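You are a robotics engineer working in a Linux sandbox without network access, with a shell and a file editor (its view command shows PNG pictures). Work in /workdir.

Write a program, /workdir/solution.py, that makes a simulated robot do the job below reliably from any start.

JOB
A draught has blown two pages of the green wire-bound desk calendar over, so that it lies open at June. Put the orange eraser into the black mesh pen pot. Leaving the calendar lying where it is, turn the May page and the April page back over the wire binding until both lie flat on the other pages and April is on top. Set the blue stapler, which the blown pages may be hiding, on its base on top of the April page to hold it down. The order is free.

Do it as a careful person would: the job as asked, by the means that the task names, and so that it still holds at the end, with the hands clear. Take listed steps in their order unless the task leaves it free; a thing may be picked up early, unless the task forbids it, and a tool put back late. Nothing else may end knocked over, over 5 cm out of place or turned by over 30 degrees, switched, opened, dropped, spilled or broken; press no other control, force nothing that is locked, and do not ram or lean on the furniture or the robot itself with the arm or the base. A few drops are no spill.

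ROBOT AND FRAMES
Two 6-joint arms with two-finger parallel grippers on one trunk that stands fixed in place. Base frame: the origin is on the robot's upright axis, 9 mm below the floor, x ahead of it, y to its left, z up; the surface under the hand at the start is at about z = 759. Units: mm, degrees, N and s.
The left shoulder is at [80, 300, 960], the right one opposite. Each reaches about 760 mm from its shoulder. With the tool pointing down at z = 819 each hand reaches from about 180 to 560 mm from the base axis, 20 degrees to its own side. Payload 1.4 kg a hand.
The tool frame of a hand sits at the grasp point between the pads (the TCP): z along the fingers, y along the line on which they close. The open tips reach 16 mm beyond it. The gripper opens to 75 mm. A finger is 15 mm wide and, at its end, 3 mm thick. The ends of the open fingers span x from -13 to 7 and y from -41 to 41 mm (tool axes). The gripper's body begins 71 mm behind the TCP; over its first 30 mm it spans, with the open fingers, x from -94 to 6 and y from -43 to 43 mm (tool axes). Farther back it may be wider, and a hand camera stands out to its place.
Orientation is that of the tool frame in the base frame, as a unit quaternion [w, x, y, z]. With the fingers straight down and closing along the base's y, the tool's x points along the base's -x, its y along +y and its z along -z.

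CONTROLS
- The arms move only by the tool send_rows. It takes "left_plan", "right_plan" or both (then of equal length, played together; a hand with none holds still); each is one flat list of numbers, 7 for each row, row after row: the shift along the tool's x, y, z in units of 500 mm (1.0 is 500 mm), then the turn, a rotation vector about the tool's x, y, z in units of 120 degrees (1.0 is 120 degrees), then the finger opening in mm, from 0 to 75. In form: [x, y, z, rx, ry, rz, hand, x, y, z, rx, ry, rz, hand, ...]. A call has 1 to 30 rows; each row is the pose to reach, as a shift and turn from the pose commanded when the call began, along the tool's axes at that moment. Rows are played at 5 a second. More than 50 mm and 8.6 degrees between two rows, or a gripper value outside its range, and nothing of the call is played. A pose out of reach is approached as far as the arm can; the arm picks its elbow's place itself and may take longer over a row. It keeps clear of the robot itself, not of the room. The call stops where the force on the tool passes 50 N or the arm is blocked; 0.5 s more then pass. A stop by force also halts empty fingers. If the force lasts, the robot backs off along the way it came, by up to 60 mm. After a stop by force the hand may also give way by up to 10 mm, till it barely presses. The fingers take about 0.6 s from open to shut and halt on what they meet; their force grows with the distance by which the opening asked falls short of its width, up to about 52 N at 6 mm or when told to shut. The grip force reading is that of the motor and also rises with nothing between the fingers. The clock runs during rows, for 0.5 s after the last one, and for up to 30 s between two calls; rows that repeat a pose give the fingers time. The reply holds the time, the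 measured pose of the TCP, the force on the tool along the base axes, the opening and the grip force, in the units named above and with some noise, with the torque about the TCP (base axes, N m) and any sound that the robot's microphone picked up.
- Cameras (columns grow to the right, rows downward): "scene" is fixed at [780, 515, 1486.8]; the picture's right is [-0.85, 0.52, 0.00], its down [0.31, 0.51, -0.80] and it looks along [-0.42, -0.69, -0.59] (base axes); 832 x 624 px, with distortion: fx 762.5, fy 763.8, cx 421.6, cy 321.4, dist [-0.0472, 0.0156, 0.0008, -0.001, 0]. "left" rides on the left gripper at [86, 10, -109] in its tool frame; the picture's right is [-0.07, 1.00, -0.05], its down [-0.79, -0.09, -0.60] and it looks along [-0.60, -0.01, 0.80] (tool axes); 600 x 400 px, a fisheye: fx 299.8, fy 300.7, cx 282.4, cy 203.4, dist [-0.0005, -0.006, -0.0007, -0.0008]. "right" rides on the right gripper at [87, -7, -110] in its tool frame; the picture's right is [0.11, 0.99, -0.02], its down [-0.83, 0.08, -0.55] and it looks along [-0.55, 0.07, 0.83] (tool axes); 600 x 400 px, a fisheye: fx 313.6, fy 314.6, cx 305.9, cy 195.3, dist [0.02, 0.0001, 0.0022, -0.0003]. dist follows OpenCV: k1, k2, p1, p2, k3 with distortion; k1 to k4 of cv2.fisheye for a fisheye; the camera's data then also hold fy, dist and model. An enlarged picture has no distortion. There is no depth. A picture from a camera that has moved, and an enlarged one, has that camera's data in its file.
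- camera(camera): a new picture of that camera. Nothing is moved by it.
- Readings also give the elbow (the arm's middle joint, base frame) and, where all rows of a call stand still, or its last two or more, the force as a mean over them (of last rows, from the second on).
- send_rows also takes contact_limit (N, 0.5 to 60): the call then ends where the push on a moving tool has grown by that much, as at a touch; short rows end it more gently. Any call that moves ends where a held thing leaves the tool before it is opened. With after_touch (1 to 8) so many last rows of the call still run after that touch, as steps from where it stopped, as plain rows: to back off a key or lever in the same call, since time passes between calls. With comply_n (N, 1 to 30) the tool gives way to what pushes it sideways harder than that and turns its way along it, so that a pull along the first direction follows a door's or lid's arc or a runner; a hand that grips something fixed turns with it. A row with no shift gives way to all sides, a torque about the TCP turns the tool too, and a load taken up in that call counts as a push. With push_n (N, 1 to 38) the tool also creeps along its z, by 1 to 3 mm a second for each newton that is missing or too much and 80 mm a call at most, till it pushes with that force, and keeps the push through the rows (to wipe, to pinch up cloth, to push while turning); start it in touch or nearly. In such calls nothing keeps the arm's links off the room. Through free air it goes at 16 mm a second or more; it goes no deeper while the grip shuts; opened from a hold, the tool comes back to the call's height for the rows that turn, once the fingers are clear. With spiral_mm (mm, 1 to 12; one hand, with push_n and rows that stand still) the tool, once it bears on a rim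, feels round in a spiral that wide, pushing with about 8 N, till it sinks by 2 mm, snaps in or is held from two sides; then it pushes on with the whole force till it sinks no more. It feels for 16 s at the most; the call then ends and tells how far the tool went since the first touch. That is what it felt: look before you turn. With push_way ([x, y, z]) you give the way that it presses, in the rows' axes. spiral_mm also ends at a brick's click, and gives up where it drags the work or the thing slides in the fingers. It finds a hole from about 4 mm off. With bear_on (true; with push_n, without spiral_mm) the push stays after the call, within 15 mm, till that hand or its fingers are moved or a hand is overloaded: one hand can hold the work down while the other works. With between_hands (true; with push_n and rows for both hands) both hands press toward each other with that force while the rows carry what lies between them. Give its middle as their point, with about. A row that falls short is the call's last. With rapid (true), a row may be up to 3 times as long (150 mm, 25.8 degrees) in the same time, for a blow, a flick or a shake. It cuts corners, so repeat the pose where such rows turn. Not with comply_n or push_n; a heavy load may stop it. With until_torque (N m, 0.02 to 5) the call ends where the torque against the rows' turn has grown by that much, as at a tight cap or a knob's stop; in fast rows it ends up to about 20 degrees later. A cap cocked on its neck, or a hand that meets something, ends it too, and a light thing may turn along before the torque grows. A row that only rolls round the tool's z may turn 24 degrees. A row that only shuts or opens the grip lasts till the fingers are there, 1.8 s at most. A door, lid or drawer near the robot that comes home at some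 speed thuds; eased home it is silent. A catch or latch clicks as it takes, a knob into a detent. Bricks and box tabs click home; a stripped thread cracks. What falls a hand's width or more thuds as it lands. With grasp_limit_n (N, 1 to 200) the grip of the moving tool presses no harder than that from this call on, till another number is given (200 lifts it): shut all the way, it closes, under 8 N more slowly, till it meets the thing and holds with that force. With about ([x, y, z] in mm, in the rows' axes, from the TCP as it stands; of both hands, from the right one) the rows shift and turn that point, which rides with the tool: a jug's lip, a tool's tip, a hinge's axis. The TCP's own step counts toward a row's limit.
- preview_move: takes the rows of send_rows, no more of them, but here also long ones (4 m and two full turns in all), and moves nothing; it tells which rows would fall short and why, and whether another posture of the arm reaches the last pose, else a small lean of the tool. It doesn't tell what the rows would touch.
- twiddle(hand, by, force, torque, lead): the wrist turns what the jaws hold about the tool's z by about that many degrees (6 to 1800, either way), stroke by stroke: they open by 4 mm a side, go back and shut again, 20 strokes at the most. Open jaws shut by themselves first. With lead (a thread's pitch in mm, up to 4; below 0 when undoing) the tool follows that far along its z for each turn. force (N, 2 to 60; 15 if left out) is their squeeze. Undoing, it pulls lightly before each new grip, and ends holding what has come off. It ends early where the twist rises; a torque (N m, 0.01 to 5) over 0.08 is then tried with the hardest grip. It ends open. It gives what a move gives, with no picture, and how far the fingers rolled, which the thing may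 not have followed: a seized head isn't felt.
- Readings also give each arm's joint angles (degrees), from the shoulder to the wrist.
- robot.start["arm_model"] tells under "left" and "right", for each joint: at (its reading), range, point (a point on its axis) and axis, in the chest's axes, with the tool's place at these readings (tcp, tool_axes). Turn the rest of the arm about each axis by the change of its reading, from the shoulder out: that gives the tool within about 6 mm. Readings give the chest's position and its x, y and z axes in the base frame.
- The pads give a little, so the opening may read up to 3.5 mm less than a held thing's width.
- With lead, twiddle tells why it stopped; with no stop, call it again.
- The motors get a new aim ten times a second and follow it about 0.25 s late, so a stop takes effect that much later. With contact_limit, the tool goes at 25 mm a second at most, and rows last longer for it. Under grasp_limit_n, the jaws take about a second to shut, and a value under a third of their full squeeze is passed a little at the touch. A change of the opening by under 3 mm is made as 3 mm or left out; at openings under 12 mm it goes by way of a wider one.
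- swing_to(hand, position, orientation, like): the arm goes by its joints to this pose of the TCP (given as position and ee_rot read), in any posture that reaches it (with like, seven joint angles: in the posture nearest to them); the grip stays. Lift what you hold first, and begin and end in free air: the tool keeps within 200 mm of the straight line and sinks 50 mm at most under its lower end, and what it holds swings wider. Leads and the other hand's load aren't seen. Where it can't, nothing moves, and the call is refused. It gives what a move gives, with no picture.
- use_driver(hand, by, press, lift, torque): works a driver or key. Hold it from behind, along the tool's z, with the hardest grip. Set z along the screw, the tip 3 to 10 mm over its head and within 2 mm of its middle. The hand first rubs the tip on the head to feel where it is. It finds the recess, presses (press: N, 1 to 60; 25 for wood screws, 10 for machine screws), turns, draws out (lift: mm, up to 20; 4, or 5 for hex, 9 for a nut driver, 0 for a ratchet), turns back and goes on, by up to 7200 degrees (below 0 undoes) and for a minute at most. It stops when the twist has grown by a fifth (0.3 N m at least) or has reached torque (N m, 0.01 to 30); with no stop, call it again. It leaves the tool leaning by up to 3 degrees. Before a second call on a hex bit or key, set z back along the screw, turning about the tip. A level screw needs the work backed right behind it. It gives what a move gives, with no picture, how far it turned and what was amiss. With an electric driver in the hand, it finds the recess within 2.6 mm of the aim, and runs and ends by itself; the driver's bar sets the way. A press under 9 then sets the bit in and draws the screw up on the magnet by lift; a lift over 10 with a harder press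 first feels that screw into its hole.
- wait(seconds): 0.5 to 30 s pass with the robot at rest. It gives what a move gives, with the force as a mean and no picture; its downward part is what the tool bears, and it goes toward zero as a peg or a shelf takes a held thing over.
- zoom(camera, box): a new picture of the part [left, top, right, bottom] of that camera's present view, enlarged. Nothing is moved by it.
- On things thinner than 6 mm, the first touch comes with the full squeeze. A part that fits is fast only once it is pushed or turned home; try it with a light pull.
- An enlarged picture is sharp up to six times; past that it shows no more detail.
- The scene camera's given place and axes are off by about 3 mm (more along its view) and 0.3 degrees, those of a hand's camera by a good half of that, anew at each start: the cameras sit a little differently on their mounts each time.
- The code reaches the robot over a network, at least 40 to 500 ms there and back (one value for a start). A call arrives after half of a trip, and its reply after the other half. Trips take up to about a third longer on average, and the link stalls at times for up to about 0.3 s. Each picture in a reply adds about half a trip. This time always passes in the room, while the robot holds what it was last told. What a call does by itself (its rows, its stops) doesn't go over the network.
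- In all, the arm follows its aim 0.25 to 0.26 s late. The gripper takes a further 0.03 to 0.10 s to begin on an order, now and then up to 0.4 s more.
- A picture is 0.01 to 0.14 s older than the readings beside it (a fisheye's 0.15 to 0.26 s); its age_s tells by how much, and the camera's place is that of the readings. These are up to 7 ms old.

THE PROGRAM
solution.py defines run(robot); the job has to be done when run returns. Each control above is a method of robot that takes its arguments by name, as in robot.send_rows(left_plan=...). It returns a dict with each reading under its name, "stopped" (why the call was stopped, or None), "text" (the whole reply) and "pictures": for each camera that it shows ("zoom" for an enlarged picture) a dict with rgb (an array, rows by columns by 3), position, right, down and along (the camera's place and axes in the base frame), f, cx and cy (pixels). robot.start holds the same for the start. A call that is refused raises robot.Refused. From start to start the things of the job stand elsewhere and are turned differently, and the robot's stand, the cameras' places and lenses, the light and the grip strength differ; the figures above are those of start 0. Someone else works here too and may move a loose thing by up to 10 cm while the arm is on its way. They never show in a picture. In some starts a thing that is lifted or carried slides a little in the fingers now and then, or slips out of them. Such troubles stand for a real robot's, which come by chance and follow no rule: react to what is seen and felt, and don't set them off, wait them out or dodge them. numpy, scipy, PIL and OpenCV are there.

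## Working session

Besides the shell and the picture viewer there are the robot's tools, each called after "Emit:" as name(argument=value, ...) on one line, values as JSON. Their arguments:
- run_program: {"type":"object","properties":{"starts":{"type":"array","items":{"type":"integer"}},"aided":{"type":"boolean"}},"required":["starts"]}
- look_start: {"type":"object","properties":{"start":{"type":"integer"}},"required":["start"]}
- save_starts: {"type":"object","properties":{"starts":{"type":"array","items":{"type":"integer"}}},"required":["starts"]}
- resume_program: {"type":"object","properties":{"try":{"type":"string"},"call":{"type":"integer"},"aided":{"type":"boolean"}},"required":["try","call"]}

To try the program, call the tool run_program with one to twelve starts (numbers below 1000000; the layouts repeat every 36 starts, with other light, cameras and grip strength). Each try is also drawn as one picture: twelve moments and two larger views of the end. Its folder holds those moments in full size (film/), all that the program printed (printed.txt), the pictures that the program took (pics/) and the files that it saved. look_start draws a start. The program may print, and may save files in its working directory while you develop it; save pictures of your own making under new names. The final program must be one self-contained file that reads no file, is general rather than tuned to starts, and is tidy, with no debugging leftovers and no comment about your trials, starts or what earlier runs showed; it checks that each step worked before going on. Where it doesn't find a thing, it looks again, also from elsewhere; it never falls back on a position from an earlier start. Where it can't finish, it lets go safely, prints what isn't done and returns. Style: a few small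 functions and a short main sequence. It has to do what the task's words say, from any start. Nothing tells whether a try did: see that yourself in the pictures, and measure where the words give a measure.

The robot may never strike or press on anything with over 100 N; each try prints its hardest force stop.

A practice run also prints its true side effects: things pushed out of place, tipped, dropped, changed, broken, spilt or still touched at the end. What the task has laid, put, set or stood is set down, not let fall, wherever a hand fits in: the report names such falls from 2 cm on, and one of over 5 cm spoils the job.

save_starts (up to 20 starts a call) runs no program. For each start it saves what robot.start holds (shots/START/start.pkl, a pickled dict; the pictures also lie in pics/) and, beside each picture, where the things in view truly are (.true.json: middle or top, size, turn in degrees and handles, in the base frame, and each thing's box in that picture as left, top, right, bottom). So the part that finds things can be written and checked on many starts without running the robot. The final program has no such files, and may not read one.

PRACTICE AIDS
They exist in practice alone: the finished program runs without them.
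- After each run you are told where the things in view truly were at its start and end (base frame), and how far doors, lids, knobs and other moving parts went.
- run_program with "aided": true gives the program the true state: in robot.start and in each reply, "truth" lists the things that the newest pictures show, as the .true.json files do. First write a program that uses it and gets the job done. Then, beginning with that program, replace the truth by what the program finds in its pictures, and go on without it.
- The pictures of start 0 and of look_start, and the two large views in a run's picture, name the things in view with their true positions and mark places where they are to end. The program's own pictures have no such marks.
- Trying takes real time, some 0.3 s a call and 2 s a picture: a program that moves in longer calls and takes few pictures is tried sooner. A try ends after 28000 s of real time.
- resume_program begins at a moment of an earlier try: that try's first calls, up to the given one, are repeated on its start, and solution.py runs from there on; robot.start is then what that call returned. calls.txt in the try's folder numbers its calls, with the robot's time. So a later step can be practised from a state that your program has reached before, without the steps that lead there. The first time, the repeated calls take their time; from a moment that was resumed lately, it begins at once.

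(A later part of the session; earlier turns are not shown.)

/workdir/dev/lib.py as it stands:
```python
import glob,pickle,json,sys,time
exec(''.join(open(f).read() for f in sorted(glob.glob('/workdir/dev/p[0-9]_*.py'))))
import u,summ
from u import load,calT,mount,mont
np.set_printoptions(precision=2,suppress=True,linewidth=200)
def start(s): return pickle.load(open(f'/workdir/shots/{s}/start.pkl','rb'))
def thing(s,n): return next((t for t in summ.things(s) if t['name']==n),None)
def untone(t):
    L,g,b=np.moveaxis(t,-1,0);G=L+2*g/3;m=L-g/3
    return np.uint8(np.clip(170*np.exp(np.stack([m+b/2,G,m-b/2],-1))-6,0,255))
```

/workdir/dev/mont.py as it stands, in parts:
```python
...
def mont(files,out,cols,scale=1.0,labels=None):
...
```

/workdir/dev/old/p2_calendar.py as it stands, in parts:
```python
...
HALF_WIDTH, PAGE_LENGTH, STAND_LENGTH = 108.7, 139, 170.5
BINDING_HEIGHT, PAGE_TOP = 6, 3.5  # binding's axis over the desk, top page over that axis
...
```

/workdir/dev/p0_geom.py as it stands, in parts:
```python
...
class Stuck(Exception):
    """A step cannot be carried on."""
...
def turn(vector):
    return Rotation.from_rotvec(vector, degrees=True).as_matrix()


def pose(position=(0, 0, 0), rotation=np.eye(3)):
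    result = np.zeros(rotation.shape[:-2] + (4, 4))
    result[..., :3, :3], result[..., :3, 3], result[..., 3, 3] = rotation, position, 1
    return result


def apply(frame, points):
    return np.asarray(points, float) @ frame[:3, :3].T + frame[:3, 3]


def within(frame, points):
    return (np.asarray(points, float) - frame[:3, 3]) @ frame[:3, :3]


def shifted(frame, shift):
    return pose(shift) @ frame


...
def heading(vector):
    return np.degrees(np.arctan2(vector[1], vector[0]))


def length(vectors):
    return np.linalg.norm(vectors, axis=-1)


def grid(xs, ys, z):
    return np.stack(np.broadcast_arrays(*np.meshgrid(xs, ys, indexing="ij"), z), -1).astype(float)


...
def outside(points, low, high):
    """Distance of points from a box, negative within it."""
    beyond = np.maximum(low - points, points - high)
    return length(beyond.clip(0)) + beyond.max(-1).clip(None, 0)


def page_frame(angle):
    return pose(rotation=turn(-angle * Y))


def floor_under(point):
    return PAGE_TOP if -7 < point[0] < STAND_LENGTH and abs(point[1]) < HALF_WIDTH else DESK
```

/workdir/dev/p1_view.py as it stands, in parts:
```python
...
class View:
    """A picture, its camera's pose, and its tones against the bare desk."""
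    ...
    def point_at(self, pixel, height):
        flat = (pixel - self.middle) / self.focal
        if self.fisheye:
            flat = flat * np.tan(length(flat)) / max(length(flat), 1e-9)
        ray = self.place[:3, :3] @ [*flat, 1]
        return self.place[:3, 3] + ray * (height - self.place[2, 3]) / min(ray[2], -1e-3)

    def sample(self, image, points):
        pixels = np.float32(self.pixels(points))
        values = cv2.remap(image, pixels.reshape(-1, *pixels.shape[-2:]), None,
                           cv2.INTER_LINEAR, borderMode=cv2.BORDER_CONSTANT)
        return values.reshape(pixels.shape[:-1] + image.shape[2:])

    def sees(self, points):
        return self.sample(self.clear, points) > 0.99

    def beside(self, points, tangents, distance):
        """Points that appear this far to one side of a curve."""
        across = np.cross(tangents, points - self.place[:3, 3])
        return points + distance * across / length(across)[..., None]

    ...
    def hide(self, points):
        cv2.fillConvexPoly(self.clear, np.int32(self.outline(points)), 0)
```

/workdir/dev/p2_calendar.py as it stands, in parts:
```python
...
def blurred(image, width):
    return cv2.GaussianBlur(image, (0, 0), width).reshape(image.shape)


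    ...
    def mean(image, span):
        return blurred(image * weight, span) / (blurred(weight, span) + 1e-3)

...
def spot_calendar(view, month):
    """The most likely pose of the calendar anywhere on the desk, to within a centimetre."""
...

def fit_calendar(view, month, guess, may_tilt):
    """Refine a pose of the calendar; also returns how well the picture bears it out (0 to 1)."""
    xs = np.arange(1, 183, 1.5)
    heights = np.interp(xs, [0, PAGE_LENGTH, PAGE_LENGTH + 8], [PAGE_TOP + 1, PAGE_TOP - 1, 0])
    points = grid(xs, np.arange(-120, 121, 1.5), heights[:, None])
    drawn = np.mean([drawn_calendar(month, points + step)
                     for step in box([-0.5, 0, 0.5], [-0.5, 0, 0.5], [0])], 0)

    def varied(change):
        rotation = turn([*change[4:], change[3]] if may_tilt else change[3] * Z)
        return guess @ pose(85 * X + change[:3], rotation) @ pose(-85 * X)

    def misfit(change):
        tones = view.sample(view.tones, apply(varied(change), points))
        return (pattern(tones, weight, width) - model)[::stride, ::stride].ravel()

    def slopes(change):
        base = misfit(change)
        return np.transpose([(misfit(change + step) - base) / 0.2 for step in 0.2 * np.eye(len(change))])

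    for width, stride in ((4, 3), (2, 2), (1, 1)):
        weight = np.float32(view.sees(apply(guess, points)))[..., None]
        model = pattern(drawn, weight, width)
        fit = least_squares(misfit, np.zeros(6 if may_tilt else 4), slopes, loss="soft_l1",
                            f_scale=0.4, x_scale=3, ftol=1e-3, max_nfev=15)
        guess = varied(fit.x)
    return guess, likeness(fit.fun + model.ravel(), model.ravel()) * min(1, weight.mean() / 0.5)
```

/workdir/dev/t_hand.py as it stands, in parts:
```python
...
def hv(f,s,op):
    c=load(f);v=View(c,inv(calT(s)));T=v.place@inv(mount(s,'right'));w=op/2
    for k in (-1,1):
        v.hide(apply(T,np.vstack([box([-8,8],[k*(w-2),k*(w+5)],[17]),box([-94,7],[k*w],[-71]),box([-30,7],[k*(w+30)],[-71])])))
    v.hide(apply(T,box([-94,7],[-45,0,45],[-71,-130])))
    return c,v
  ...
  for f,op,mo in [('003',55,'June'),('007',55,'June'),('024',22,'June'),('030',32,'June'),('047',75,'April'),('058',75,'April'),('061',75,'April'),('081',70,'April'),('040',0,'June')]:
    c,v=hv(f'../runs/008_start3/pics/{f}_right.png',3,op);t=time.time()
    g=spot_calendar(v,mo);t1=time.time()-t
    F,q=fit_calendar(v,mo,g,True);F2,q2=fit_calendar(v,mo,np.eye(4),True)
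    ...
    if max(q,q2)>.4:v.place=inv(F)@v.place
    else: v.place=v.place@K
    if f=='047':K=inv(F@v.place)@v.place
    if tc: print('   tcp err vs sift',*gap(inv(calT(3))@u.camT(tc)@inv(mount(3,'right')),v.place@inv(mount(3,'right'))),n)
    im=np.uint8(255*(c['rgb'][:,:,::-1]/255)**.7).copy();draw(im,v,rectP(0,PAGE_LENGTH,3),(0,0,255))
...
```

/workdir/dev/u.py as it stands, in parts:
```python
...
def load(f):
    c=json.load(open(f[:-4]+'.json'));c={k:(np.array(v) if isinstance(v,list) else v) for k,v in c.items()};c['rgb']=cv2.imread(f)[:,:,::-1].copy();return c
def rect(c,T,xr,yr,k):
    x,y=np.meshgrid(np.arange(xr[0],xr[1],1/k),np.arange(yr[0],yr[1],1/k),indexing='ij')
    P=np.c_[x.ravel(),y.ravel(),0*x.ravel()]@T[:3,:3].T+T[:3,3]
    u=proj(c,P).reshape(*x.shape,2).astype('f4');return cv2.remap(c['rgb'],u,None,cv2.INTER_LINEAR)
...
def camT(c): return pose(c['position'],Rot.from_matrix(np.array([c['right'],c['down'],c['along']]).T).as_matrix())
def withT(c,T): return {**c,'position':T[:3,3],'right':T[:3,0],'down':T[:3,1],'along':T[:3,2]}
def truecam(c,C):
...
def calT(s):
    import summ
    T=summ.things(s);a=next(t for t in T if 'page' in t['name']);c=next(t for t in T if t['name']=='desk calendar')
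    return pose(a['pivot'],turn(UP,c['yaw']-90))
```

View /workdir/dev/m1.png

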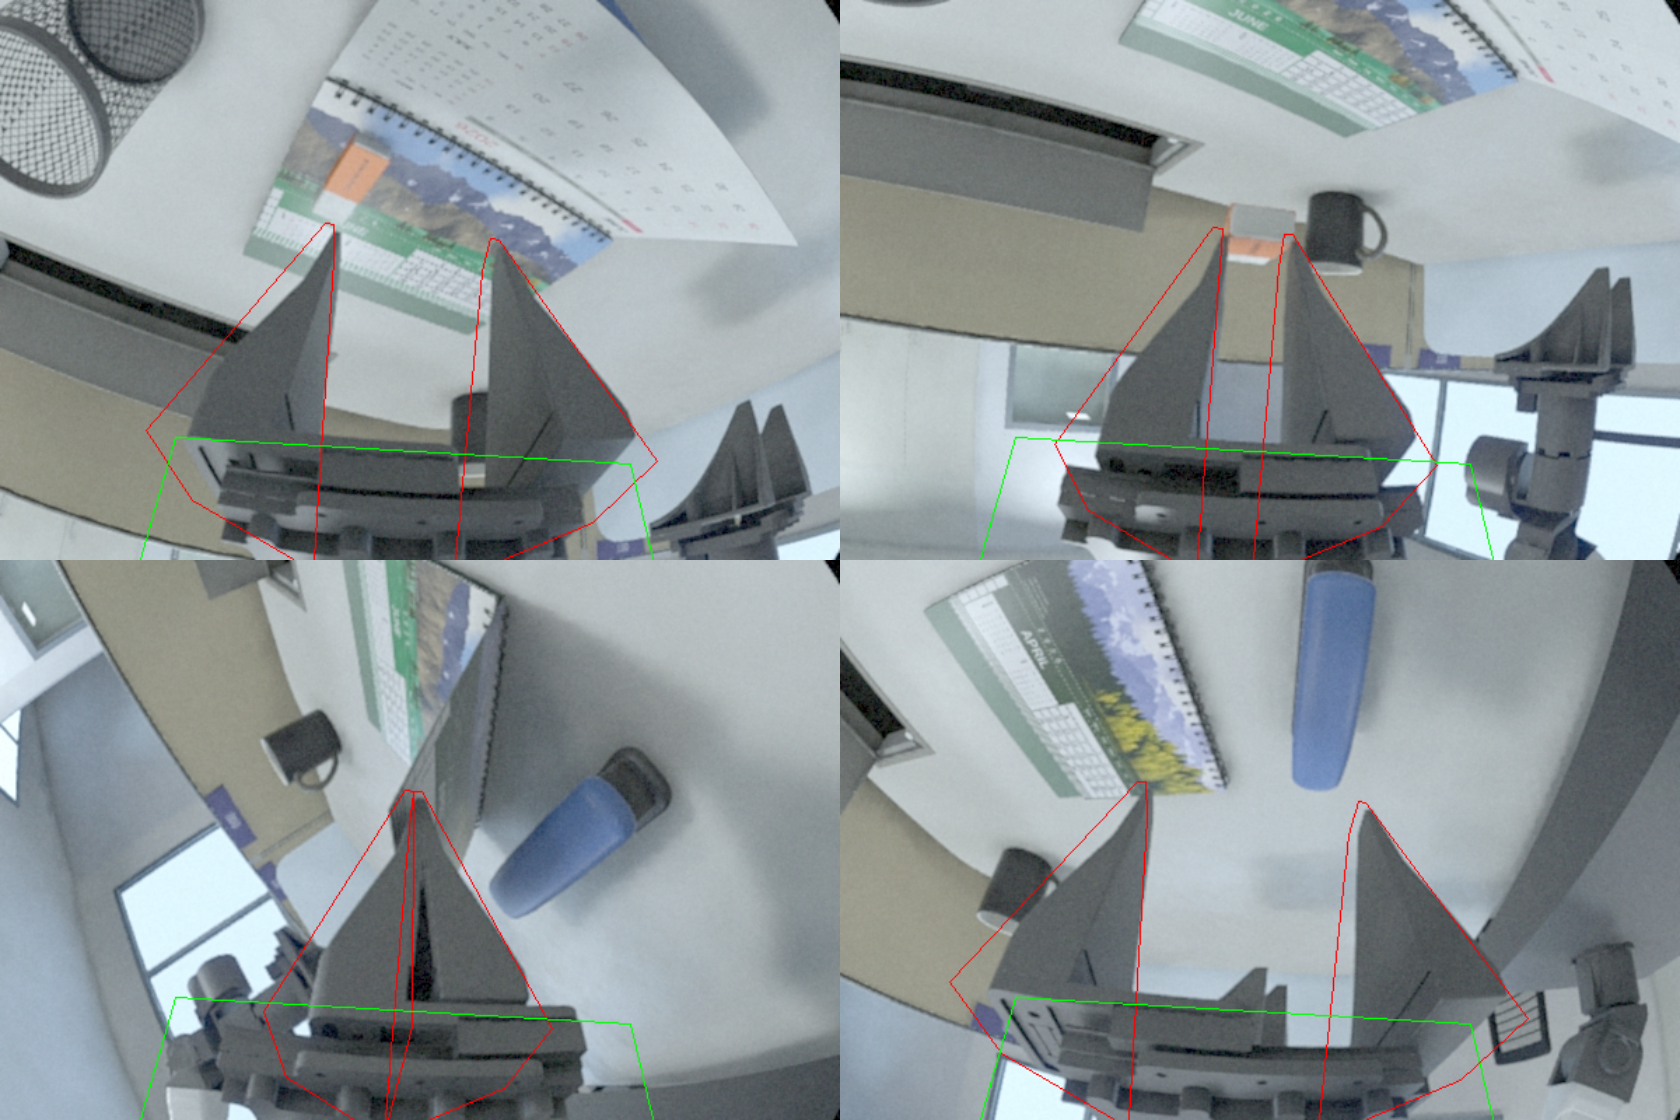

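```bash
cd /workdir/dev; python3 - <<'E'
s=open('t_hand.py').read()
s=s.replace("  ims=[]\n","  ims=[];K=np.eye(4)\n").replace(";t=time.time()\n    g=",";t=time.time();P0=v.place;v.place=P0@K\n    g=")
s=s.replace("""    else: v.place=v.place@K
    if f=='047':K=inv(F@v.place)@v.place
""","    K=inv(P0)@v.place\n")
open('t_hand.py','w').write(s)
E
export OMP_NUM_THREADS=1 OPENBLAS_NUM_THREADS=1; python3 t_hand.py
```

```text
003 spot [-18. -20.] fit [ -6.71 -11.13  -4.14] [-1.65  4.72 -0.45] 0.67 | id [ -5.97 -10.6   -5.43] [-1.2   4.51  0.06] 0.65 0.3 2.1
   tcp err vs sift [-0.86  1.52 -0.76] [-0.28 -0.74 -0.47] 58
    eraser [ 56.37 -69.82   3.5 ] -4 [60.15 21.34 11.64] 0.82 true [ 50.7  -69.44  10.  ] 0.0
    stapler [ -3.89 -12.12   3.5 ] 93 [143.46  36.34  53.56] 0.83 true [-90.88  -4.76  10.  ] -101.0
    pot [  11.  -218.5   -6. ] [80.59 80.59 98.5 ] 0.59 page (np.float64(143.5), np.float64(0.724686861038208))
007 spot [-18.79 -10.72] fit [-1.31 -0.16 -6.48] [ 0.4   0.29 -0.38] 0.56 | id [-1.02  0.27 -6.71] [ 0.39  0.24 -0.41] 0.56 0.2 2.0
   tcp err vs sift [ 1.48  2.57 -1.46] [ 0.03 -0.8  -0.11] 34
    eraser [ 56.26 -67.73   3.5 ] 1 [60.56 21.49 11.72] 0.84 true [ 50.7  -69.44  10.  ] 0.0
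    pot [ -40. -125.   -6.] [78.16 78.16 95.53] 0.19 page (np.float64(126.25), np.float64(0.4295731484889984))
024 spot [10. 20.] fit [ 5.71 16.89  5.75] [-0.89 -0.16 -0.55] 0.6 | id [ 2.96  5.33 11.33] [0.75 0.94 0.41] 0.64 0.3 1.9
   tcp err vs sift [-3.61  3.46  1.37] [-0.71 -1.34 -0.23] 25
    eraser [  88.75 -190.71   -6.  ] -72 [60.53 11.72 21.48] 0.97 true [ 50.7  -69.44  10.  ] 0.0
    stapler [  4.99 -37.79   3.5 ] 90 [153.38  38.86  57.26] 0.83 true [-90.88  -4.76  10.  ] -101.0
    pot [  10.5 -217.    -6. ] [81.81 81.81 99.99] 0.63 page (np.float64(144.0), np.float64(0.8096989393234253))
030 spot [-2.  0.] fit [-0.03  0.81 -0.32] [-0.02 -0.22  0.13] 0.6 | id [-0.14  0.63 -0.08] [-0.05 -0.18  0.12] 0.6 0.3 1.8
   tcp err vs sift [-5.84  1.95  4.11] [-0.91 -1.21 -0.62] 39
    eraser [  14.25 -222.38   -6.  ] -65 [51.11  9.89 18.14] 0.61 true [ 50.7  -69.44  10.  ] 0.0
    stapler [  5.4  -38.65   3.5 ] 89 [154.43  39.12  57.65] 0.84 true [-90.88  -4.76  10.  ] -101.0
    pot [   9. -218.   -6.] [81.81 81.81 99.99] 0.64 page (np.float64(144.0), np.float64(0.810580313205719))
047 spot [-17.96   1.26] fit [-8.17 -0.95 -4.96] [2.71 1.9  0.15] 0.7 | id [-8.09 -0.86 -5.1 ] [2.72 1.88 0.16] 0.7 0.3 1.7
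    stapler [-91.39  -4.91  -6.  ] 79 [148.26  37.56  55.35] 0.94 true [-90.88  -4.76  10.  ] -101.0
    pot [  -6. -122.   -6.] [76.95 76.95 94.05] 0.08 page (np.float64(114.25), np.float64(0.47957643866539))
058 spot [-5.71  4.41] fit [-5.12  2.01  3.51] [-1.27  0.98 -3.82] 0.65 | id [-3.03  4.32  1.41] [-1.23  0.61 -3.71] 0.64 0.3 1.5
    stapler [-86.74 -21.59  -6.  ] 82 [145.12  36.76  54.18] 0.98 true [-90.88  -4.76  10.  ] -101.0
    pot [ -61.5 -116.    -6. ] [ 86.27  86.27 105.43] 0.14 page (np.float64(126.0), np.float64(0.24735525250434875))
061 spot [-14.  -4.] fit [-10.79  -4.29   0.  ] [ 0.57  0.3  -1.09] 0.4 | id [-9.09 -7.68 -0.66] [ 0.91  0.24 -0.11] 0.43 0.3 1.6
    pot [  -6. -126.   -6.] [ 87.08  87.08 106.42] 0.07 page (np.float64(145.75), np.float64(0.4628889262676239))
081 spot [14. -4.] fit [15.7  -3.18 -0.88] [-0.27  0.75  1.75] 0.46 | id [15.23 -2.43  0.31] [-0.81  1.04  1.11] 0.46 0.2 1.8
    stapler [ 56.93 -14.92   3.5 ] -111 [167.32  42.39  62.46] 0.89 true [-90.88  -4.76  10.  ] -101.0
    pot [  44. -122.   -6.] [ 84.64  84.64 103.45] 0.1 page (np.float64(126.25), np.float64(0.21775300800800323))
040 spot [-25.77 -42.28] fit [  6.5   -4.19 -24.97] [-0.45 -2.44  7.27] 0.41 | id [-17.94  -2.82  -8.01] [ 5.24 -0.01 18.25] 0.3 0.3 2.6
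    stapler [-94.01  12.65  -6.  ] 77 [152.65  38.67  56.99] 0.94 true [-90.88  -4.76  10.  ] -101.0
    pot [ -54.5 -121.5   -6. ] [81.4  81.4  99.49] 0.2 page (np.float64(178.25), np.float64(0.6319019198417664))
```

View /workdir/dev/m1.png

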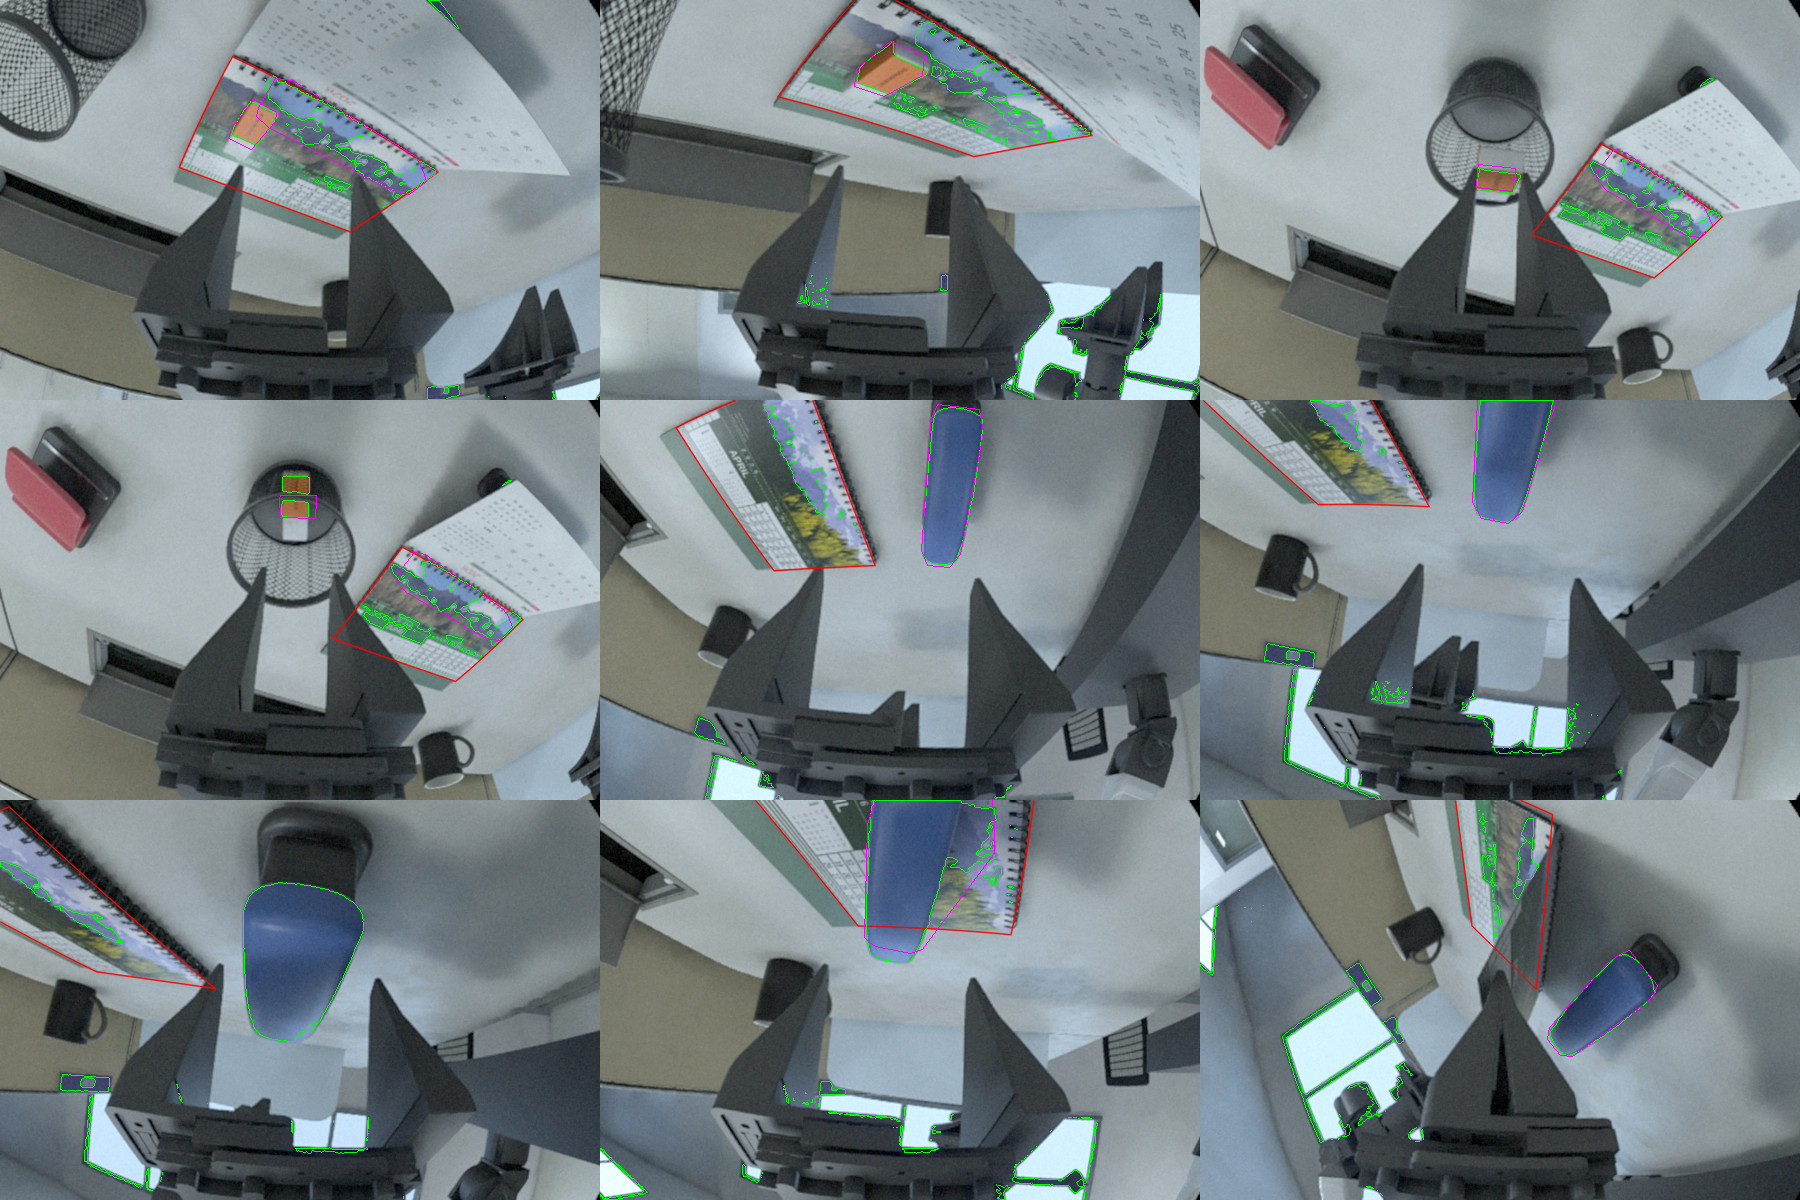

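```bash
cd /workdir/dev; cat > t_col.py <<'E'
from t_hand import *
for f,pts in (('047',[(352,40),(345,100),(340,150),(195,75),(178,25),(215,60)]),('081',[(310,30),(300,100),(295,145),(370,30),(375,10),(395,60)]),('003',[(320,120),(350,135),(300,100),(255,122)]),('030',[(295,85),(295,108)])):
    c,v=hv(f'../runs/008_start3/pics/{f}_right.png',3,70)
    print(f,[v.tones[y-3:y+4,x-3:x+4].mean((0,1)).round(2).tolist().__repr__()[:0]+str(v.tones[y-3:y+4,x-3:x+4].mean((0,1))) for x,y in pts])
ims=[]
for f in ('004_zoom','007_right'):
    c=load(f'../runs/008_start3/pics/{f}.png')
    if f[-1]=='t':
        c0=load('../runs/008_start3/pics/003_right.png');c=u.withT(c,u.camT(c)@inv(u.camT(c0))@u.camT(u.truecam(c0,calT(3))[0]))
    t,n=u.truecam(c,calT(3));ims.append(u.grid(u.rect(t,calT(3)@pose([50.7,-69.4,15.5]),(-50,50),(-40,40),6),(-50,50),(-40,40),6,10))
mont(ims,'m1.png',2,1)
E
export OMP_NUM_THREADS=1 OPENBLAS_NUM_THREADS=1; python3 t_col.py
```

```text
047 ['[-0.93 -0.09  0.87]', '[-0.75 -0.1   0.75]', '[-0.52 -0.11  0.77]', '[-0.55 -0.11  0.4 ]', '[-0.26 -0.15  0.43]', '[ 0.16 -0.06  0.12]']
081 ['[-0.97 -0.08  0.88]', '[-0.79 -0.09  0.73]', '[-0.25 -0.07  0.57]', '[-0.95 -0.12  0.5 ]', '[-0.91 -0.13  0.39]', '[-0.17 -0.09  0.23]']
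003 ['[-0.11 -0.04  0.37]', '[-0.13 -0.04  0.51]', '[-0.16 -0.04  0.46]', '[-0.23 -0.11 -0.81]']
030 ['[-1.15  0.08 -1.4 ]', '[-0.72 -0.04 -1.19]']
```

View /workdir/dev/m1.png

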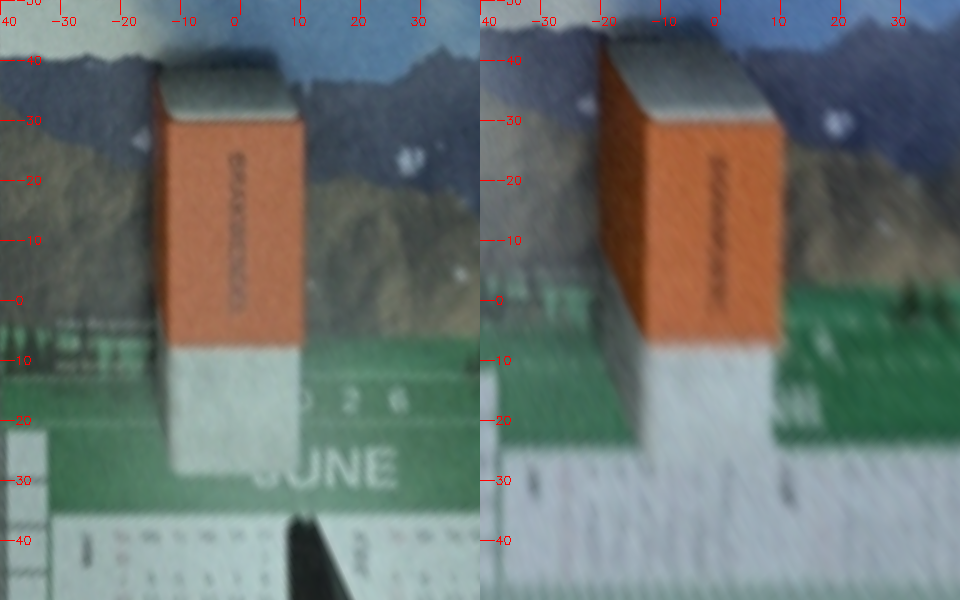

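```bash
cd /workdir/dev; 
cat > p3_things.py <<'E'
def raised_page_angle(views):
    """The angle at which the three free edges of a blown page best meet edges in the pictures."""
    corners = np.array([[25, -1, 0], [PAGE_LENGTH - 1, -1, 0], [PAGE_LENGTH - 1, 1, 0], [25, 1, 0]])
    angles = np.arange(100, 185, 0.25)
    corners = np.array([apply(page_frame(angle), corners * [1, HALF_WIDTH, 1]) for angle in angles])
    points = np.linspace(corners[:, :-1], corners[:, 1:], 60, axis=2)
    tangents = np.diff(corners, axis=1)[:, :, None]
    scores = np.zeros(len(angles))
    for view in views:
        sides = [view.beside(points, tangents, distance) for distance in (-2.5, 2.5)]
        steps = view.sample(view.tones, sides[0]) - view.sample(view.tones, sides[1])
        steps = np.tanh(steps / 0.15) * (view.sees(sides[0]) & view.sees(sides[1]))[..., None]
        scores += length(steps.reshape(len(angles), 9, 20, 3).mean(2)).mean(1)
    return angles[blurred(scores, 2).argmax()]


# ---------------------------------------------------------------- finding the loose things

# A thing's frame stands on the middle of its footprint, x along its length.
Thing = namedtuple("Thing", "frame size score")
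Shape = namedtuple("Shape", "size coloured")  # the whole size, and the corners of the coloured part

POT_SIZE = np.array([81, 81, 99])
ERASER_SHAPES = [Shape((62, 22, 12), box([-29.5, 7.5], [-11, 11], [0, 12])),
                 Shape((62, 12, 22), box([-29.5, 7.5], [-6, 6], [0, 22]))]
STAPLER_SHAPE = Shape((150, 38, 56), np.vstack([
    box([-69], [-14, 14], [25, 36]), box([-58], [-17.5, 17.5], [24, 38]), box([-50], [-10, 10], [45]),
    box([20], [-9, 9], [55.5]), box([52], [-17, 17], [39, 50]), box([68], [-10, 10], [42, 53])]))


def pot_scores(view, places):
    """How well pots at these (x, y, scale) show a thin dark rim above a dark foot."""
    angles = np.linspace(0, 2 * np.pi, 40, endpoint=False)
    ring = np.c_[np.cos(angles), np.sin(angles), 0 * angles]
    feet = (places * [1, 1, 0] + DESK * Z)[:, None]
    scales = places[:, 2, None, None]
    light = np.where(view.clear > 0, view.tones[..., 0], np.float32(np.nan))
    rim = feet + scales * (ring * (POT_SIZE[0] / 2 - 1) + (POT_SIZE[2] - 2.5) * Z)
    flanks = [view.sample(light, view.beside(rim, np.cross(Z, ring), d)) for d in (-5, 5)]
    ridge = np.minimum(*flanks) - view.sample(light, rim)
    far_side = np.sum((feet - view.place[:3, 3]) * ring, -1, keepdims=True) > -POT_SIZE[0] / 2
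    inner, outer = [view.sample(light, feet + ring * (scales * POT_SIZE[0] / 2 + d) + 8 * far_side * Z)
                    for d in (-4, 4)]
    return (2 * np.tanh(np.nan_to_num(ridge) / 0.4).clip(0).mean(1)
            + np.tanh(np.nan_to_num(outer - inner) / 0.5).clip(0).mean(1)) / 3


def find_pot(view):
    def best(places):
        scores = pot_scores(view, places)
        return places[scores.argmax()], scores.max()

    feet = grid(range(-200, 250, 3), range(-400, 400, 3), DESK)
    feet = feet[view.sees(feet) & (view.sample(view.tones, feet)[..., 0] < -0.3)][:30000]
    if not len(feet):
        return None
    place, score = max((best(feet * [1, 1, 0] + scale * Z) for scale in (0.92, 0.96, 1, 1.04, 1.08)),
                       key=lambda entry: entry[1])
    for step in (1, 0.5):
        span = np.arange(-4, 5) * step
        place, score = best(place + box(span, span, span / 100))
    return Thing(pose([*place[:2], DESK]), POT_SIZE * place[2], score) if score > 0.35 else None


def orange(view):
    red, green, blue = view.colours
    return (red - blue > 0.3 * np.maximum(red, 0.9)) & (abs((red - green) / (red - blue + 1e-6) - 0.62) < 0.22)


def deep_blue(view, depth):
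    return (view.tones[..., 2] > depth) & (view.colours[2] - view.colours[0] > 0.08)


def blobs(view, mask):
    """Convex outlines of the compact patches of a mask."""
    mask = cv2.morphologyEx(np.uint8(mask * view.clear), cv2.MORPH_CLOSE, np.ones((3, 3)))
    mask = cv2.morphologyEx(mask, cv2.MORPH_OPEN, np.ones((3, 3)))
    contours = cv2.findContours(mask, cv2.RETR_EXTERNAL, cv2.CHAIN_APPROX_SIMPLE)[0]
    rim = np.float32([[0.5, 0], [0, 0.5], [-0.5, 0], [0, -0.5]])
    return [cv2.convexHull((np.float32(contour) + rim).reshape(-1, 2)) for contour in contours
            if cv2.contourArea(contour) > max(40, 0.7 * cv2.contourArea(cv2.convexHull(contour)))]


def coverage(outline, pixels):
    """How far each pixel lies inside a convex outline, as a share from 0 to 1."""
    corners = outline[:, 0]
    normals = (np.roll(corners, -1, 0) - corners)[:, ::-1] * [-1, 1]
    normals /= length(normals)[:, None] + 1e-9
    return np.clip((pixels @ normals.T - (normals * corners).sum(1)).min(1) / 2 + 0.5, 0, 1)


def coloured_outline(view, frame, corners):
    """Outline of a coloured part; a sleeve is open at its ends, so its far lower edge is left out."""
    eye = within(frame, view.place[:3, 3])
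    return view.outline(apply(frame, corners[(corners[:, 2] > 0) | (eye[1] / corners[:, 1] > 1)]))


def fit_shape(view, blob, shape):
    """Lay a shape on the desk so that its coloured part covers a blob; None if the sizes disagree."""
    moments = cv2.moments(blob)
    centre = np.array([moments["m10"], moments["m01"]]) / moments["m00"]
    middle = (shape.coloured.min(0) + shape.coloured.max(0)) / 2
    spot = view.point_at(centre, floor_under(view.point_at(centre, middle[2])) + middle[2])

    def frame(x, y, yaw):
        return pose(spot + [x, y, -middle[2]], turn(yaw * Z)) @ pose(-middle * [1, 1, 0])

    def outline(place):
        return coloured_outline(view, frame(*place[:3]), shape.coloured * (1 + place[3] / 100))

    def mismatch(place):
        drawn = coverage(outline(place), pixels)
        return abs(drawn - seen).sum() / np.maximum(drawn, seen).sum() + (place[3] / 50) ** 2

    if length(spot) > 360 or not 0.3 < moments["m00"] / (cv2.contourArea(outline((0, 0, 45, 0))) + 1) < 2.5:
        return None
    span = np.linspace(-0.9, 0.9, 60) * np.ptp(blob, axis=0).max()
    pixels = np.float32(grid(span, span, 0) @ turn(25 * Z))[..., :2] + np.float32(centre)
    pixels = pixels[cv2.remap(view.clear, pixels, None, cv2.INTER_NEAREST) > 0]
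    seen = coverage(blob, pixels)
    first = min(([0, 0, yaw, 0] for yaw in range(0, 360, 15)), key=mismatch)
    fits = [minimize(mismatch, start, method="Nelder-Mead",
                     options={"initial_simplex": start + 5 * np.eye(5, 4), "xatol": 0.2, "fatol": 0.002})
            for start in (first, np.add(first, [0, 0, 180, 0]))]
    fit = min(fits, key=lambda entry: entry.fun)
    return Thing(frame(*fit.x[:3]), np.multiply(shape.size, 1 + fit.x[3] / 100), 1 - fit.fun)


def best_fit(view, masks, shapes):
    fits = [fit_shape(view, blob, shape) for mask in masks for blob in blobs(view, mask) for shape in shapes]
    return max((fit for fit in fits if fit and fit.score > 0.7), key=lambda fit: fit.score, default=None)


def find_eraser(view):
    """The eraser, with x toward its bare white end."""
    def tint(frame):
        return length(view.sample(view.tones, apply(frame, tip)) - [0.1, 0, 0]).mean()

    eraser = best_fit(view, [orange(view)], ERASER_SHAPES)
    if eraser is None:
        return None
    tip = box(range(11, 27, 2), [-4, 0, 4], [eraser.size[2]])
    return eraser._replace(frame=min(eraser.frame, eraser.frame @ pose(-22 * X, turn(180 * Z)), key=tint))


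def find_stapler(view):
    return best_fit(view, [deep_blue(view, depth) for depth in (0.35, 0.45, 0.55, 0.65)], [STAPLER_SHAPE])


E
cat > t_th.py <<'E'
from lib import *
cv2.setNumThreads(1)
T=0
for s in range(int(sys.argv[1]),120,2):
    C=calT(s);v=View(start(s)['pictures']['scene'],inv(C));t=time.time();p=find_pot(v);T+=time.time()-t;e=find_eraser(v)
    tp=within(C,thing(s,'pen pot')['centre']);te=thing(s,'eraser');te=within(C,te['centre']) if te else np.array([50,-70,0])
    if not p or length(p.frame[:2,3]-tp[:2])>15:print(s,'pot',p and (p.frame[:2,3],round(p.score,2)),pot_scores(v,box(tp[0]+np.arange(-12,13),tp[1]+np.arange(-12,13),[.92,.96,1,1.04,1.08])).max())
    if not e or length(e.frame[:2,3]-te[:2])>15:print(s,'er',e and (e.frame[:2,3],round(heading(e.frame[:3,0])),round(e.score,2)))
print(T/60)
E
export OMP_NUM_THREADS=1 OPENBLAS_NUM_THREADS=1; python3 t_th.py 0 > o0 2>&1 & python3 t_th.py 1 > o1 2>&1; wait; cat o0 o1
```

```text
36 pot None 0.32779393
44 er None
46 er None
56 pot (array([  11.5, -235.5]), np.float32(0.91)) 0.78373814
56 er (array([ 53.96, -86.07]), 1, np.float64(0.94))
62 pot None 0.26501295
98 pot None 0.32821992
118 pot (array([   6.5, -250. ]), np.float32(0.78)) 0.5003824
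118 er (array([ 50.4 , -93.58]), 8, np.float64(0.91))
0.6131710569063823
25 er (array([ 26.03, -72.43]), 179, np.float64(0.87))
45 pot (array([  13. , -234.5]), np.float32(0.5)) 0.43547592
0.6465750455856323
```

```bash
cd /workdir/dev; 
cat > p4_arm.py <<'E'
# ---------------------------------------------------------------- the arms

TIP = 16  # from the tool's centre to the fingertips


def hand_pose(tip, yaw, lean, roll=0):
    """Tool pose with the fingertips at tip, leaning from straight down toward the heading yaw."""
    rotation = Rotation.from_euler("ZYZ", [yaw, 180 - lean, roll], degrees=True)
    return pose(tip, rotation.as_matrix()) @ pose(-TIP * Z)


def hand_balls(opening):
    """Balls (x, y, z, radius) in the tool frame that fill the fingers, the gripper's body and the camera."""
    half = np.array([[-4, opening / 2 + 4, -5, 8], [-8, opening / 2 + 7, -35, 13],
                     [-38, opening / 2 + 5, -40, 13], [-18, 22, -85, 25], [-70, 22, -85, 25]])
    return np.vstack([half, half * [1, -1, 1, 1], [-44, 0, -120, 42], [93, 0, -118, 20]])


class Arm:
    """An arm's kinematics, corrected by what its camera has seen, and its plain moves."""

    def __init__(self, robot, side, base):
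        start, model = robot.start, robot.start["arm_model"][side]
        self.robot, self.side, self.base = robot, side, base
        self.sign = 1 if side == "left" else -1
        self.live = np.ptp(model["range"], axis=1) > 0
        self.rest, self.limits, points, axes = (np.array(model[key])[self.live]
                                                for key in ("at", "range", "point", "axis"))
        self.points, self.axes = points + start["chest position"], axes / length(axes)[:, None]
        rotation = Rotation.from_quat(np.roll(start[side + "_ee_rot"], -1))
        self.rest_tool = pose(start[side + "_position"], rotation.as_matrix())
        self.errors = np.zeros(9)  # of the six joint readings and of the base's place
        self.sightings = []
        self.read(start)
        self.aim, self.jaws, self.trim = self.angles, self.opening, np.zeros(3)

    def read(self, reply):
        self.angles = np.array(reply[self.side + "_joint angles"])[self.live]
        self.opening = reply[self.side + "_opening"]

    def chain(self, angles, base=np.eye(4)):
        """Tool poses, joint points and joint axes for rows of joint angles."""
        motion, points, axes = base, [], []
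        for point, axis, angle in zip(self.points, self.axes, (np.atleast_2d(angles) - self.rest).T):
            rotation = turn(np.outer(angle, axis))
            motion = motion @ pose(point - rotation @ point, rotation)
            points.append(motion[:, :3] @ [*point, 1])
            axes.append(motion[:, :3, :3] @ axis)
        return motion @ self.rest_tool, np.stack(points, 1), np.stack(axes, 1)

    def true_chain(self, angles, errors=None):
        errors = self.errors if errors is None else errors
        return self.chain(angles + errors[:6], shifted(self.base, errors[6:]))

    @property
    def tool(self):
        return self.true_chain(self.angles)[0][0]

    def postures(self, goals):
        """Joint readings for each tool pose, and by how far each of them misses it."""
        goals = np.reshape(goals, (-1, 4, 4))
        angles = np.tile(self.limits.mean(1), (len(goals), 1))
        for _ in range(25):
            tools, points, axes = self.true_chain(angles)
            shift, rotation = gap(tools, goals)
            miss = np.hstack([shift, 200 * np.radians(rotation)])
            slopes = np.dstack([np.cross(axes, tools[:, None, :3, 3] - points), 200 * axes])
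            step = np.linalg.solve(slopes @ slopes.swapaxes(1, 2) + 25 * np.eye(6), slopes @ miss[..., None])
            step = np.degrees(step[..., 0])
            angles = angles + step / np.maximum(1, abs(step).max(1, keepdims=True) / 20)
        return angles, length(miss)

    def learn(self, true_tool):
        """Fit the errors to all sightings of the calendar, trusting those near this posture most."""
        def misfit(errors):
            centres = self.true_chain(angles, errors)[0] @ inv(tools) @ pose(85 * X)
            shift, rotation = gap(pose(85 * X), centres)
            return np.r_[(np.hstack([shift, 2 * rotation]) / doubt).ravel(), errors[:6] / 2.5, errors[6:] / 10]

        self.sightings.append((self.angles, true_tool))
        angles, tools = map(np.array, zip(*self.sightings))
        doubt = (1 + length(angles - self.angles) / 40 + 0.3 * np.arange(len(tools))[::-1])[:, None]
        self.errors = least_squares(misfit, self.errors, loss="soft_l1", f_scale=2).x

    def view(self):
        """A picture from the hand's camera with the gripper blanked out."""
        reply = self.robot.camera(camera=self.side)
        self.read(reply)
        view = View(reply["pictures"][self.side], self.tool @ inv(self.chain(self.angles)[0][0]))
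        half = self.opening / 2
        finger = np.vstack([box([-8, 8], [half - 2, half + 5], [TIP + 1]), box([-94, 7], [half, half + 30], [-71])])
        for part in (finger, finger * [1, -1, 1], box([-94, 7], [-45, 0, 45], [-71, -130])):
            view.hide(apply(self.tool, part))
        return view

    def play(self, path, **options):
        for first in range(0, len(path), 25):
            part = path[first:first + 25]
            shift, rotation = gap(np.eye(4), inv(self.chain(self.aim)[0]) @ self.chain(part)[0])
            rows = np.c_[shift / 500, rotation / 120, np.full(len(part), self.jaws)]
            reply = self.robot.send_rows(**{self.side + "_plan": rows.ravel().tolist()}, **options)
            self.read(reply)
            if reply["stopped"] or "out of reach" in reply["text"]:
                self.aim = self.angles
                raise Stuck(f"the {self.side} arm stopped: {reply['stopped'] or 'out of reach'}")
            self.aim = part[-1]

    def through(self, postures):
        """Rows of joint angles that lead from the present aim through these postures."""
        path = [self.aim]
        for posture in postures:
            shift, rotation = gap(*self.chain([path[-1], posture])[0])
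            count = max(length(shift) / 25, length(rotation) / 5, length(posture - path[-1]) / 4.5)
            path += list(np.linspace(path[-1], posture, int(np.ceil(count)) + 1)[1:])
        return path[1:] + path[-1:]

    def line(self, *goals, step=15):
        poses = [self.true_chain(self.aim)[0][0]]
        for goal in goals:
            start = poses[-1]
            shift, rotation = gap(start, shifted(goal, self.trim))
            shares = np.linspace(0, 1, int(max(length(shift), 4 * length(rotation)) / step) + 2)[1:]
            poses += [pose(start[:3, 3] + share * shift, turn(share * rotation) @ start[:3, :3]) for share in shares]
        path, miss = self.postures(poses[1:])
        if miss.max() > 1:
            raise Stuck(f"the {self.side} arm cannot reach")
        self.play(path.clip(*(self.limits + [1, -1]).T))

    def settle(self, goal, tolerance=2):
        """Trim the aim against sag and friction, but never so far as to push things about."""
        for _ in range(4):
            error = goal[:3, 3] - self.tool[:3, 3]
            if length(error) < tolerance:
                break
            self.trim = (self.trim + 0.8 * error).clip([-12, -12, -9], [12, 12, 20])
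            self.line(goal)

    def grip(self, opening, force=200):
        self.jaws = opening
        self.play([self.aim], grasp_limit_n=force)


E
cat > p5_desk.py <<'E'
# ---------------------------------------------------------------- moving and looking about the desk

UNFIT = 1000  # the cost of a pose that is out of reach or meets something


def tightness(room, ample):
    return 10 * (1 - room / ample).clip(0) ** 2 + UNFIT * (room < 0)


def tallest_point(thing):
    return apply(thing.frame, thing.size[2] * Z)


class Desk:
    """What is known of the desk, and the moves and looks that depend on it."""

    def __init__(self, robot):
        self.robot, self.month, self.page_angle = robot, "June", 135
        self.pot = self.stapler = self.picked_at = None
        self.base = inv(pose([480, 0, 759]))  # straight ahead, until the calendar has been seen
        scene = View(robot.start["pictures"]["scene"], self.base)
        calendar, score = fit_calendar(scene, self.month, spot_calendar(scene, self.month), 3)
        if score > 0.25:
            self.base = inv(calendar) @ self.base
        self.arms = [Arm(robot, side, self.base) for side in ("left", "right")]
        self.arm = self.arms[0]

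    def clearance(self, points):
        """Distance of points from the desk and from the things known to stand on it."""
        distances = [2 * (points[..., 2] - DESK) + 1000]
        if self.month != "April":
            page = within(page_frame(self.page_angle), points)
            distances.append(outside(page, [0, -HALF_WIDTH, -1], [PAGE_LENGTH, HALF_WIDTH, 1]))
        if self.pot:
            local = within(self.pot.frame, points)
            section = np.stack([length(local[..., :2]), local[..., 2]], -1)
            distances.append(outside(section, -np.inf, self.pot.size[1:] * [0.5, 1]))
        if self.stapler:
            size = self.stapler.size
            distances.append(outside(within(self.stapler.frame, points), -size / 2, size * [0.5, 0.5, 1]))
        return np.min(distances, 0)

    def strain(self, arm, angles, opening, with_fingers=True):
        """Cost of each posture for being near joint limits, things, or the unexplored rest of the desk."""
        tools, joints, _ = arm.true_chain(angles)
        balls = hand_balls(opening)
        balls = balls if with_fingers else balls[balls[:, 2] < -60]
        hand = tools[:, None, :3, 3] + balls[:, :3] @ tools[:, :3, :3].swapaxes(1, 2)
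        points = np.hstack([hand, joints[:, 4:], np.linspace(joints[:, 2], joints[:, 3], 4, axis=1)])
        radii = np.r_[balls[:, 3], [42] * 6]
        pages = outside(points, [-BINDING_TOP, -HALF_WIDTH, DESK], [STAND_LENGTH, HALF_WIDTH, BINDING_TOP])
        height = np.minimum(points[..., 2] - DESK, pages) - radii
        astray = np.minimum(outside(points[..., :2], [-500, -330], [240, 170]), 220 - points[..., 2]) + radii
        slack = np.minimum(angles - arm.limits[:, 0], arm.limits[:, 1] - angles).min(1)
        return (tightness(np.minimum(slack - 4, angles[:, 2] - 25), 20) + tightness(height.min(1) - 2, 15)
                + tightness((self.clearance(points) - radii).min(1) - 3, 25) + astray.max(1).clip(0) / 3)

    def rate(self, arm, options, opening=75):
        """The cheapest of (cost, poses): the first pose is in free air, at the others the fingers are at work."""
        costs, poses = map(np.array, zip(*options))
        for index in range(poses.shape[1]):
            angles, miss = arm.postures(poses[:, index])
            strain = self.strain(arm, angles, opening, index == 0) + length(angles - arm.aim) / 100
            costs = costs + strain + UNFIT * (miss > 1)
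        return costs.min(), poses[costs.argmin()]

    def choose(self, options, opening=75):
        cost, poses = self.rate(self.arm, options, opening)
        if cost >= UNFIT:
            raise Stuck(f"the {self.arm.side} arm has no room or no reach")
        return poses

    def swing(self, goal):
        """Go through free air, raising the shoulder on the way as far as things require."""
        def cost(path):
            return self.strain(arm, np.array(path), arm.jaws).sum() + 0.3 * len(path)

        arm = self.arm
        end, up = arm.postures(goal)[0][0], -np.eye(6)[1]
        arm.trim = np.zeros(3)
        arm.play(min((arm.through([arm.aim + first * up, end + last * up, end])
                      for first, last in product((0, 8, 16, 28), repeat=2)), key=cost))

    def park(self):
        self.swing(self.base @ hand_pose([270, 290 * self.arm.sign, 1000], 0, 15))

    def use(self, arm):
        """Change to an arm and have it find its bearings on the calendar."""
        if arm is not self.arm:
            self.park()
            self.arm = arm
        if not arm.sightings:
            self.seek(lambda view: arm.sightings, 80 * X, "calendar")

    def scene(self):
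        return View(self.robot.camera(camera="scene")["pictures"]["scene"], self.base)

    def take_bearings(self, view, month):
        """Correct the arm and its view if that shows the calendar open at this month."""
        if view.sees(grid(range(0, 171, 10), range(-110, 111, 10), PAGE_TOP)).mean() < 0.7:
            return False
        calendar, score = max((fit_calendar(view, month, guess, 6)
                               for guess in (np.eye(4), spot_calendar(view, month))), key=lambda fit: fit[1])
        if score < 0.5:
            return False
        mount = inv(self.arm.tool) @ view.place
        self.arm.learn(inv(calendar) @ self.arm.tool)
        view.place = self.arm.tool @ mount
        return True

    def look(self):
        view = self.arm.view()
        self.take_bearings(view, self.month)
        return view

    def look_at(self, spot):
        self.swing(*self.choose([(lean / 6 + abs(back - 160) / 10, [hand_pose(spot, yaw, lean) @ pose(-back * Z)])
                                 for yaw, lean, back in product(range(-75, 76, 15), range(0, 51, 10), (130, 160, 200))]))
        return self.look()

    def seek(self, find, spot, name):
        """Look for a thing where it should be, then where the scene camera sees it, then all around."""
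        def spots():
            yield spot
            glimpse = find(self.scene())
            if glimpse:
                yield glimpse.frame[:3, 3]
            yield from (spot + 110 * step for step in (-Y, X, -X, Y))

        for place in spots():
            found = find(self.look_at(place))
            if found:
                return found
        raise Stuck(f"the {name} is not to be seen")


E
python3 - <<'E'
s=open('p2_calendar.py').read()
s=s.replace('''def fit_calendar(view, month, guess, may_tilt):
    """Refine a pose of the calendar; also returns how well the picture bears it out (0 to 1)."""''','''def fit_calendar(view, month, guess, freedoms):
    """Refine a pose of the calendar in its plane (3) or in space (6), and rate the fit from 0 to 1."""''')
s=s.replace('''        rotation = turn([*change[4:], change[3]] if may_tilt else change[3] * Z)
        return guess @ pose(85 * X + change[:3], rotation) @ pose(-85 * X)''','''        x, y, yaw, z, roll, pitch = np.pad(change, (0, 6 - freedoms))
        return guess @ pose([85 + x, y, z], turn([roll, pitch, yaw])) @ pose(-85 * X)''')
s=s.replace("np.zeros(6 if may_tilt else 4)","np.zeros(freedoms)")
open('p2_calendar.py','w').write(s)
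E
grep -n "camera" ../runs/008_start3/calls.txt | head -3; python3 - <<'E'
import pickle
print(pickle.load(open('/workdir/shots/3/start.pkl','rb'))['text'][:900])
E
```

```text
3:3 4.6 s camera
6:6 8.6 s camera
8:8 10.0 s camera
t: 0.0
left_position: [397.3, 296.8, 885.6]
left_ee_rot: [0.0, 0.005, 1.0, -0.004]
left_wrist_force: [-0.8, 0.2, 0.3]
left_torque: [0.03, 0.03, -0.02]
left_opening: 75.0
left_gripper_force: 0.0
left_joint angles: [0.3, 26.7, 0.0, 93.1, 60.1, 89.5, -0.3]
left_elbow: [198.9, 299.1, 1196.0]
right_position: [393.5, -299.5, 884.4]
right_ee_rot: [-0.007, -0.005, 1.0, -0.004]
right_wrist_force: [-0.2, -0.4, -0.8]
right_torque: [-0.01, 0.0, -0.01]
right_opening: 75.0
right_gripper_force: 0.2
right_joint angles: [0.3, 26.8, 0.0, 93.4, 60.6, 90.4, -0.3]
right_elbow: [199.1, -298.8, 1196.2]
chest position: [-0.0, -0.0, 960.1]
chest axes: [[1.0, 0.0, 0.0], [0.0, 1.0, 0.0], [0.0, 0.0, 1.0]]
```

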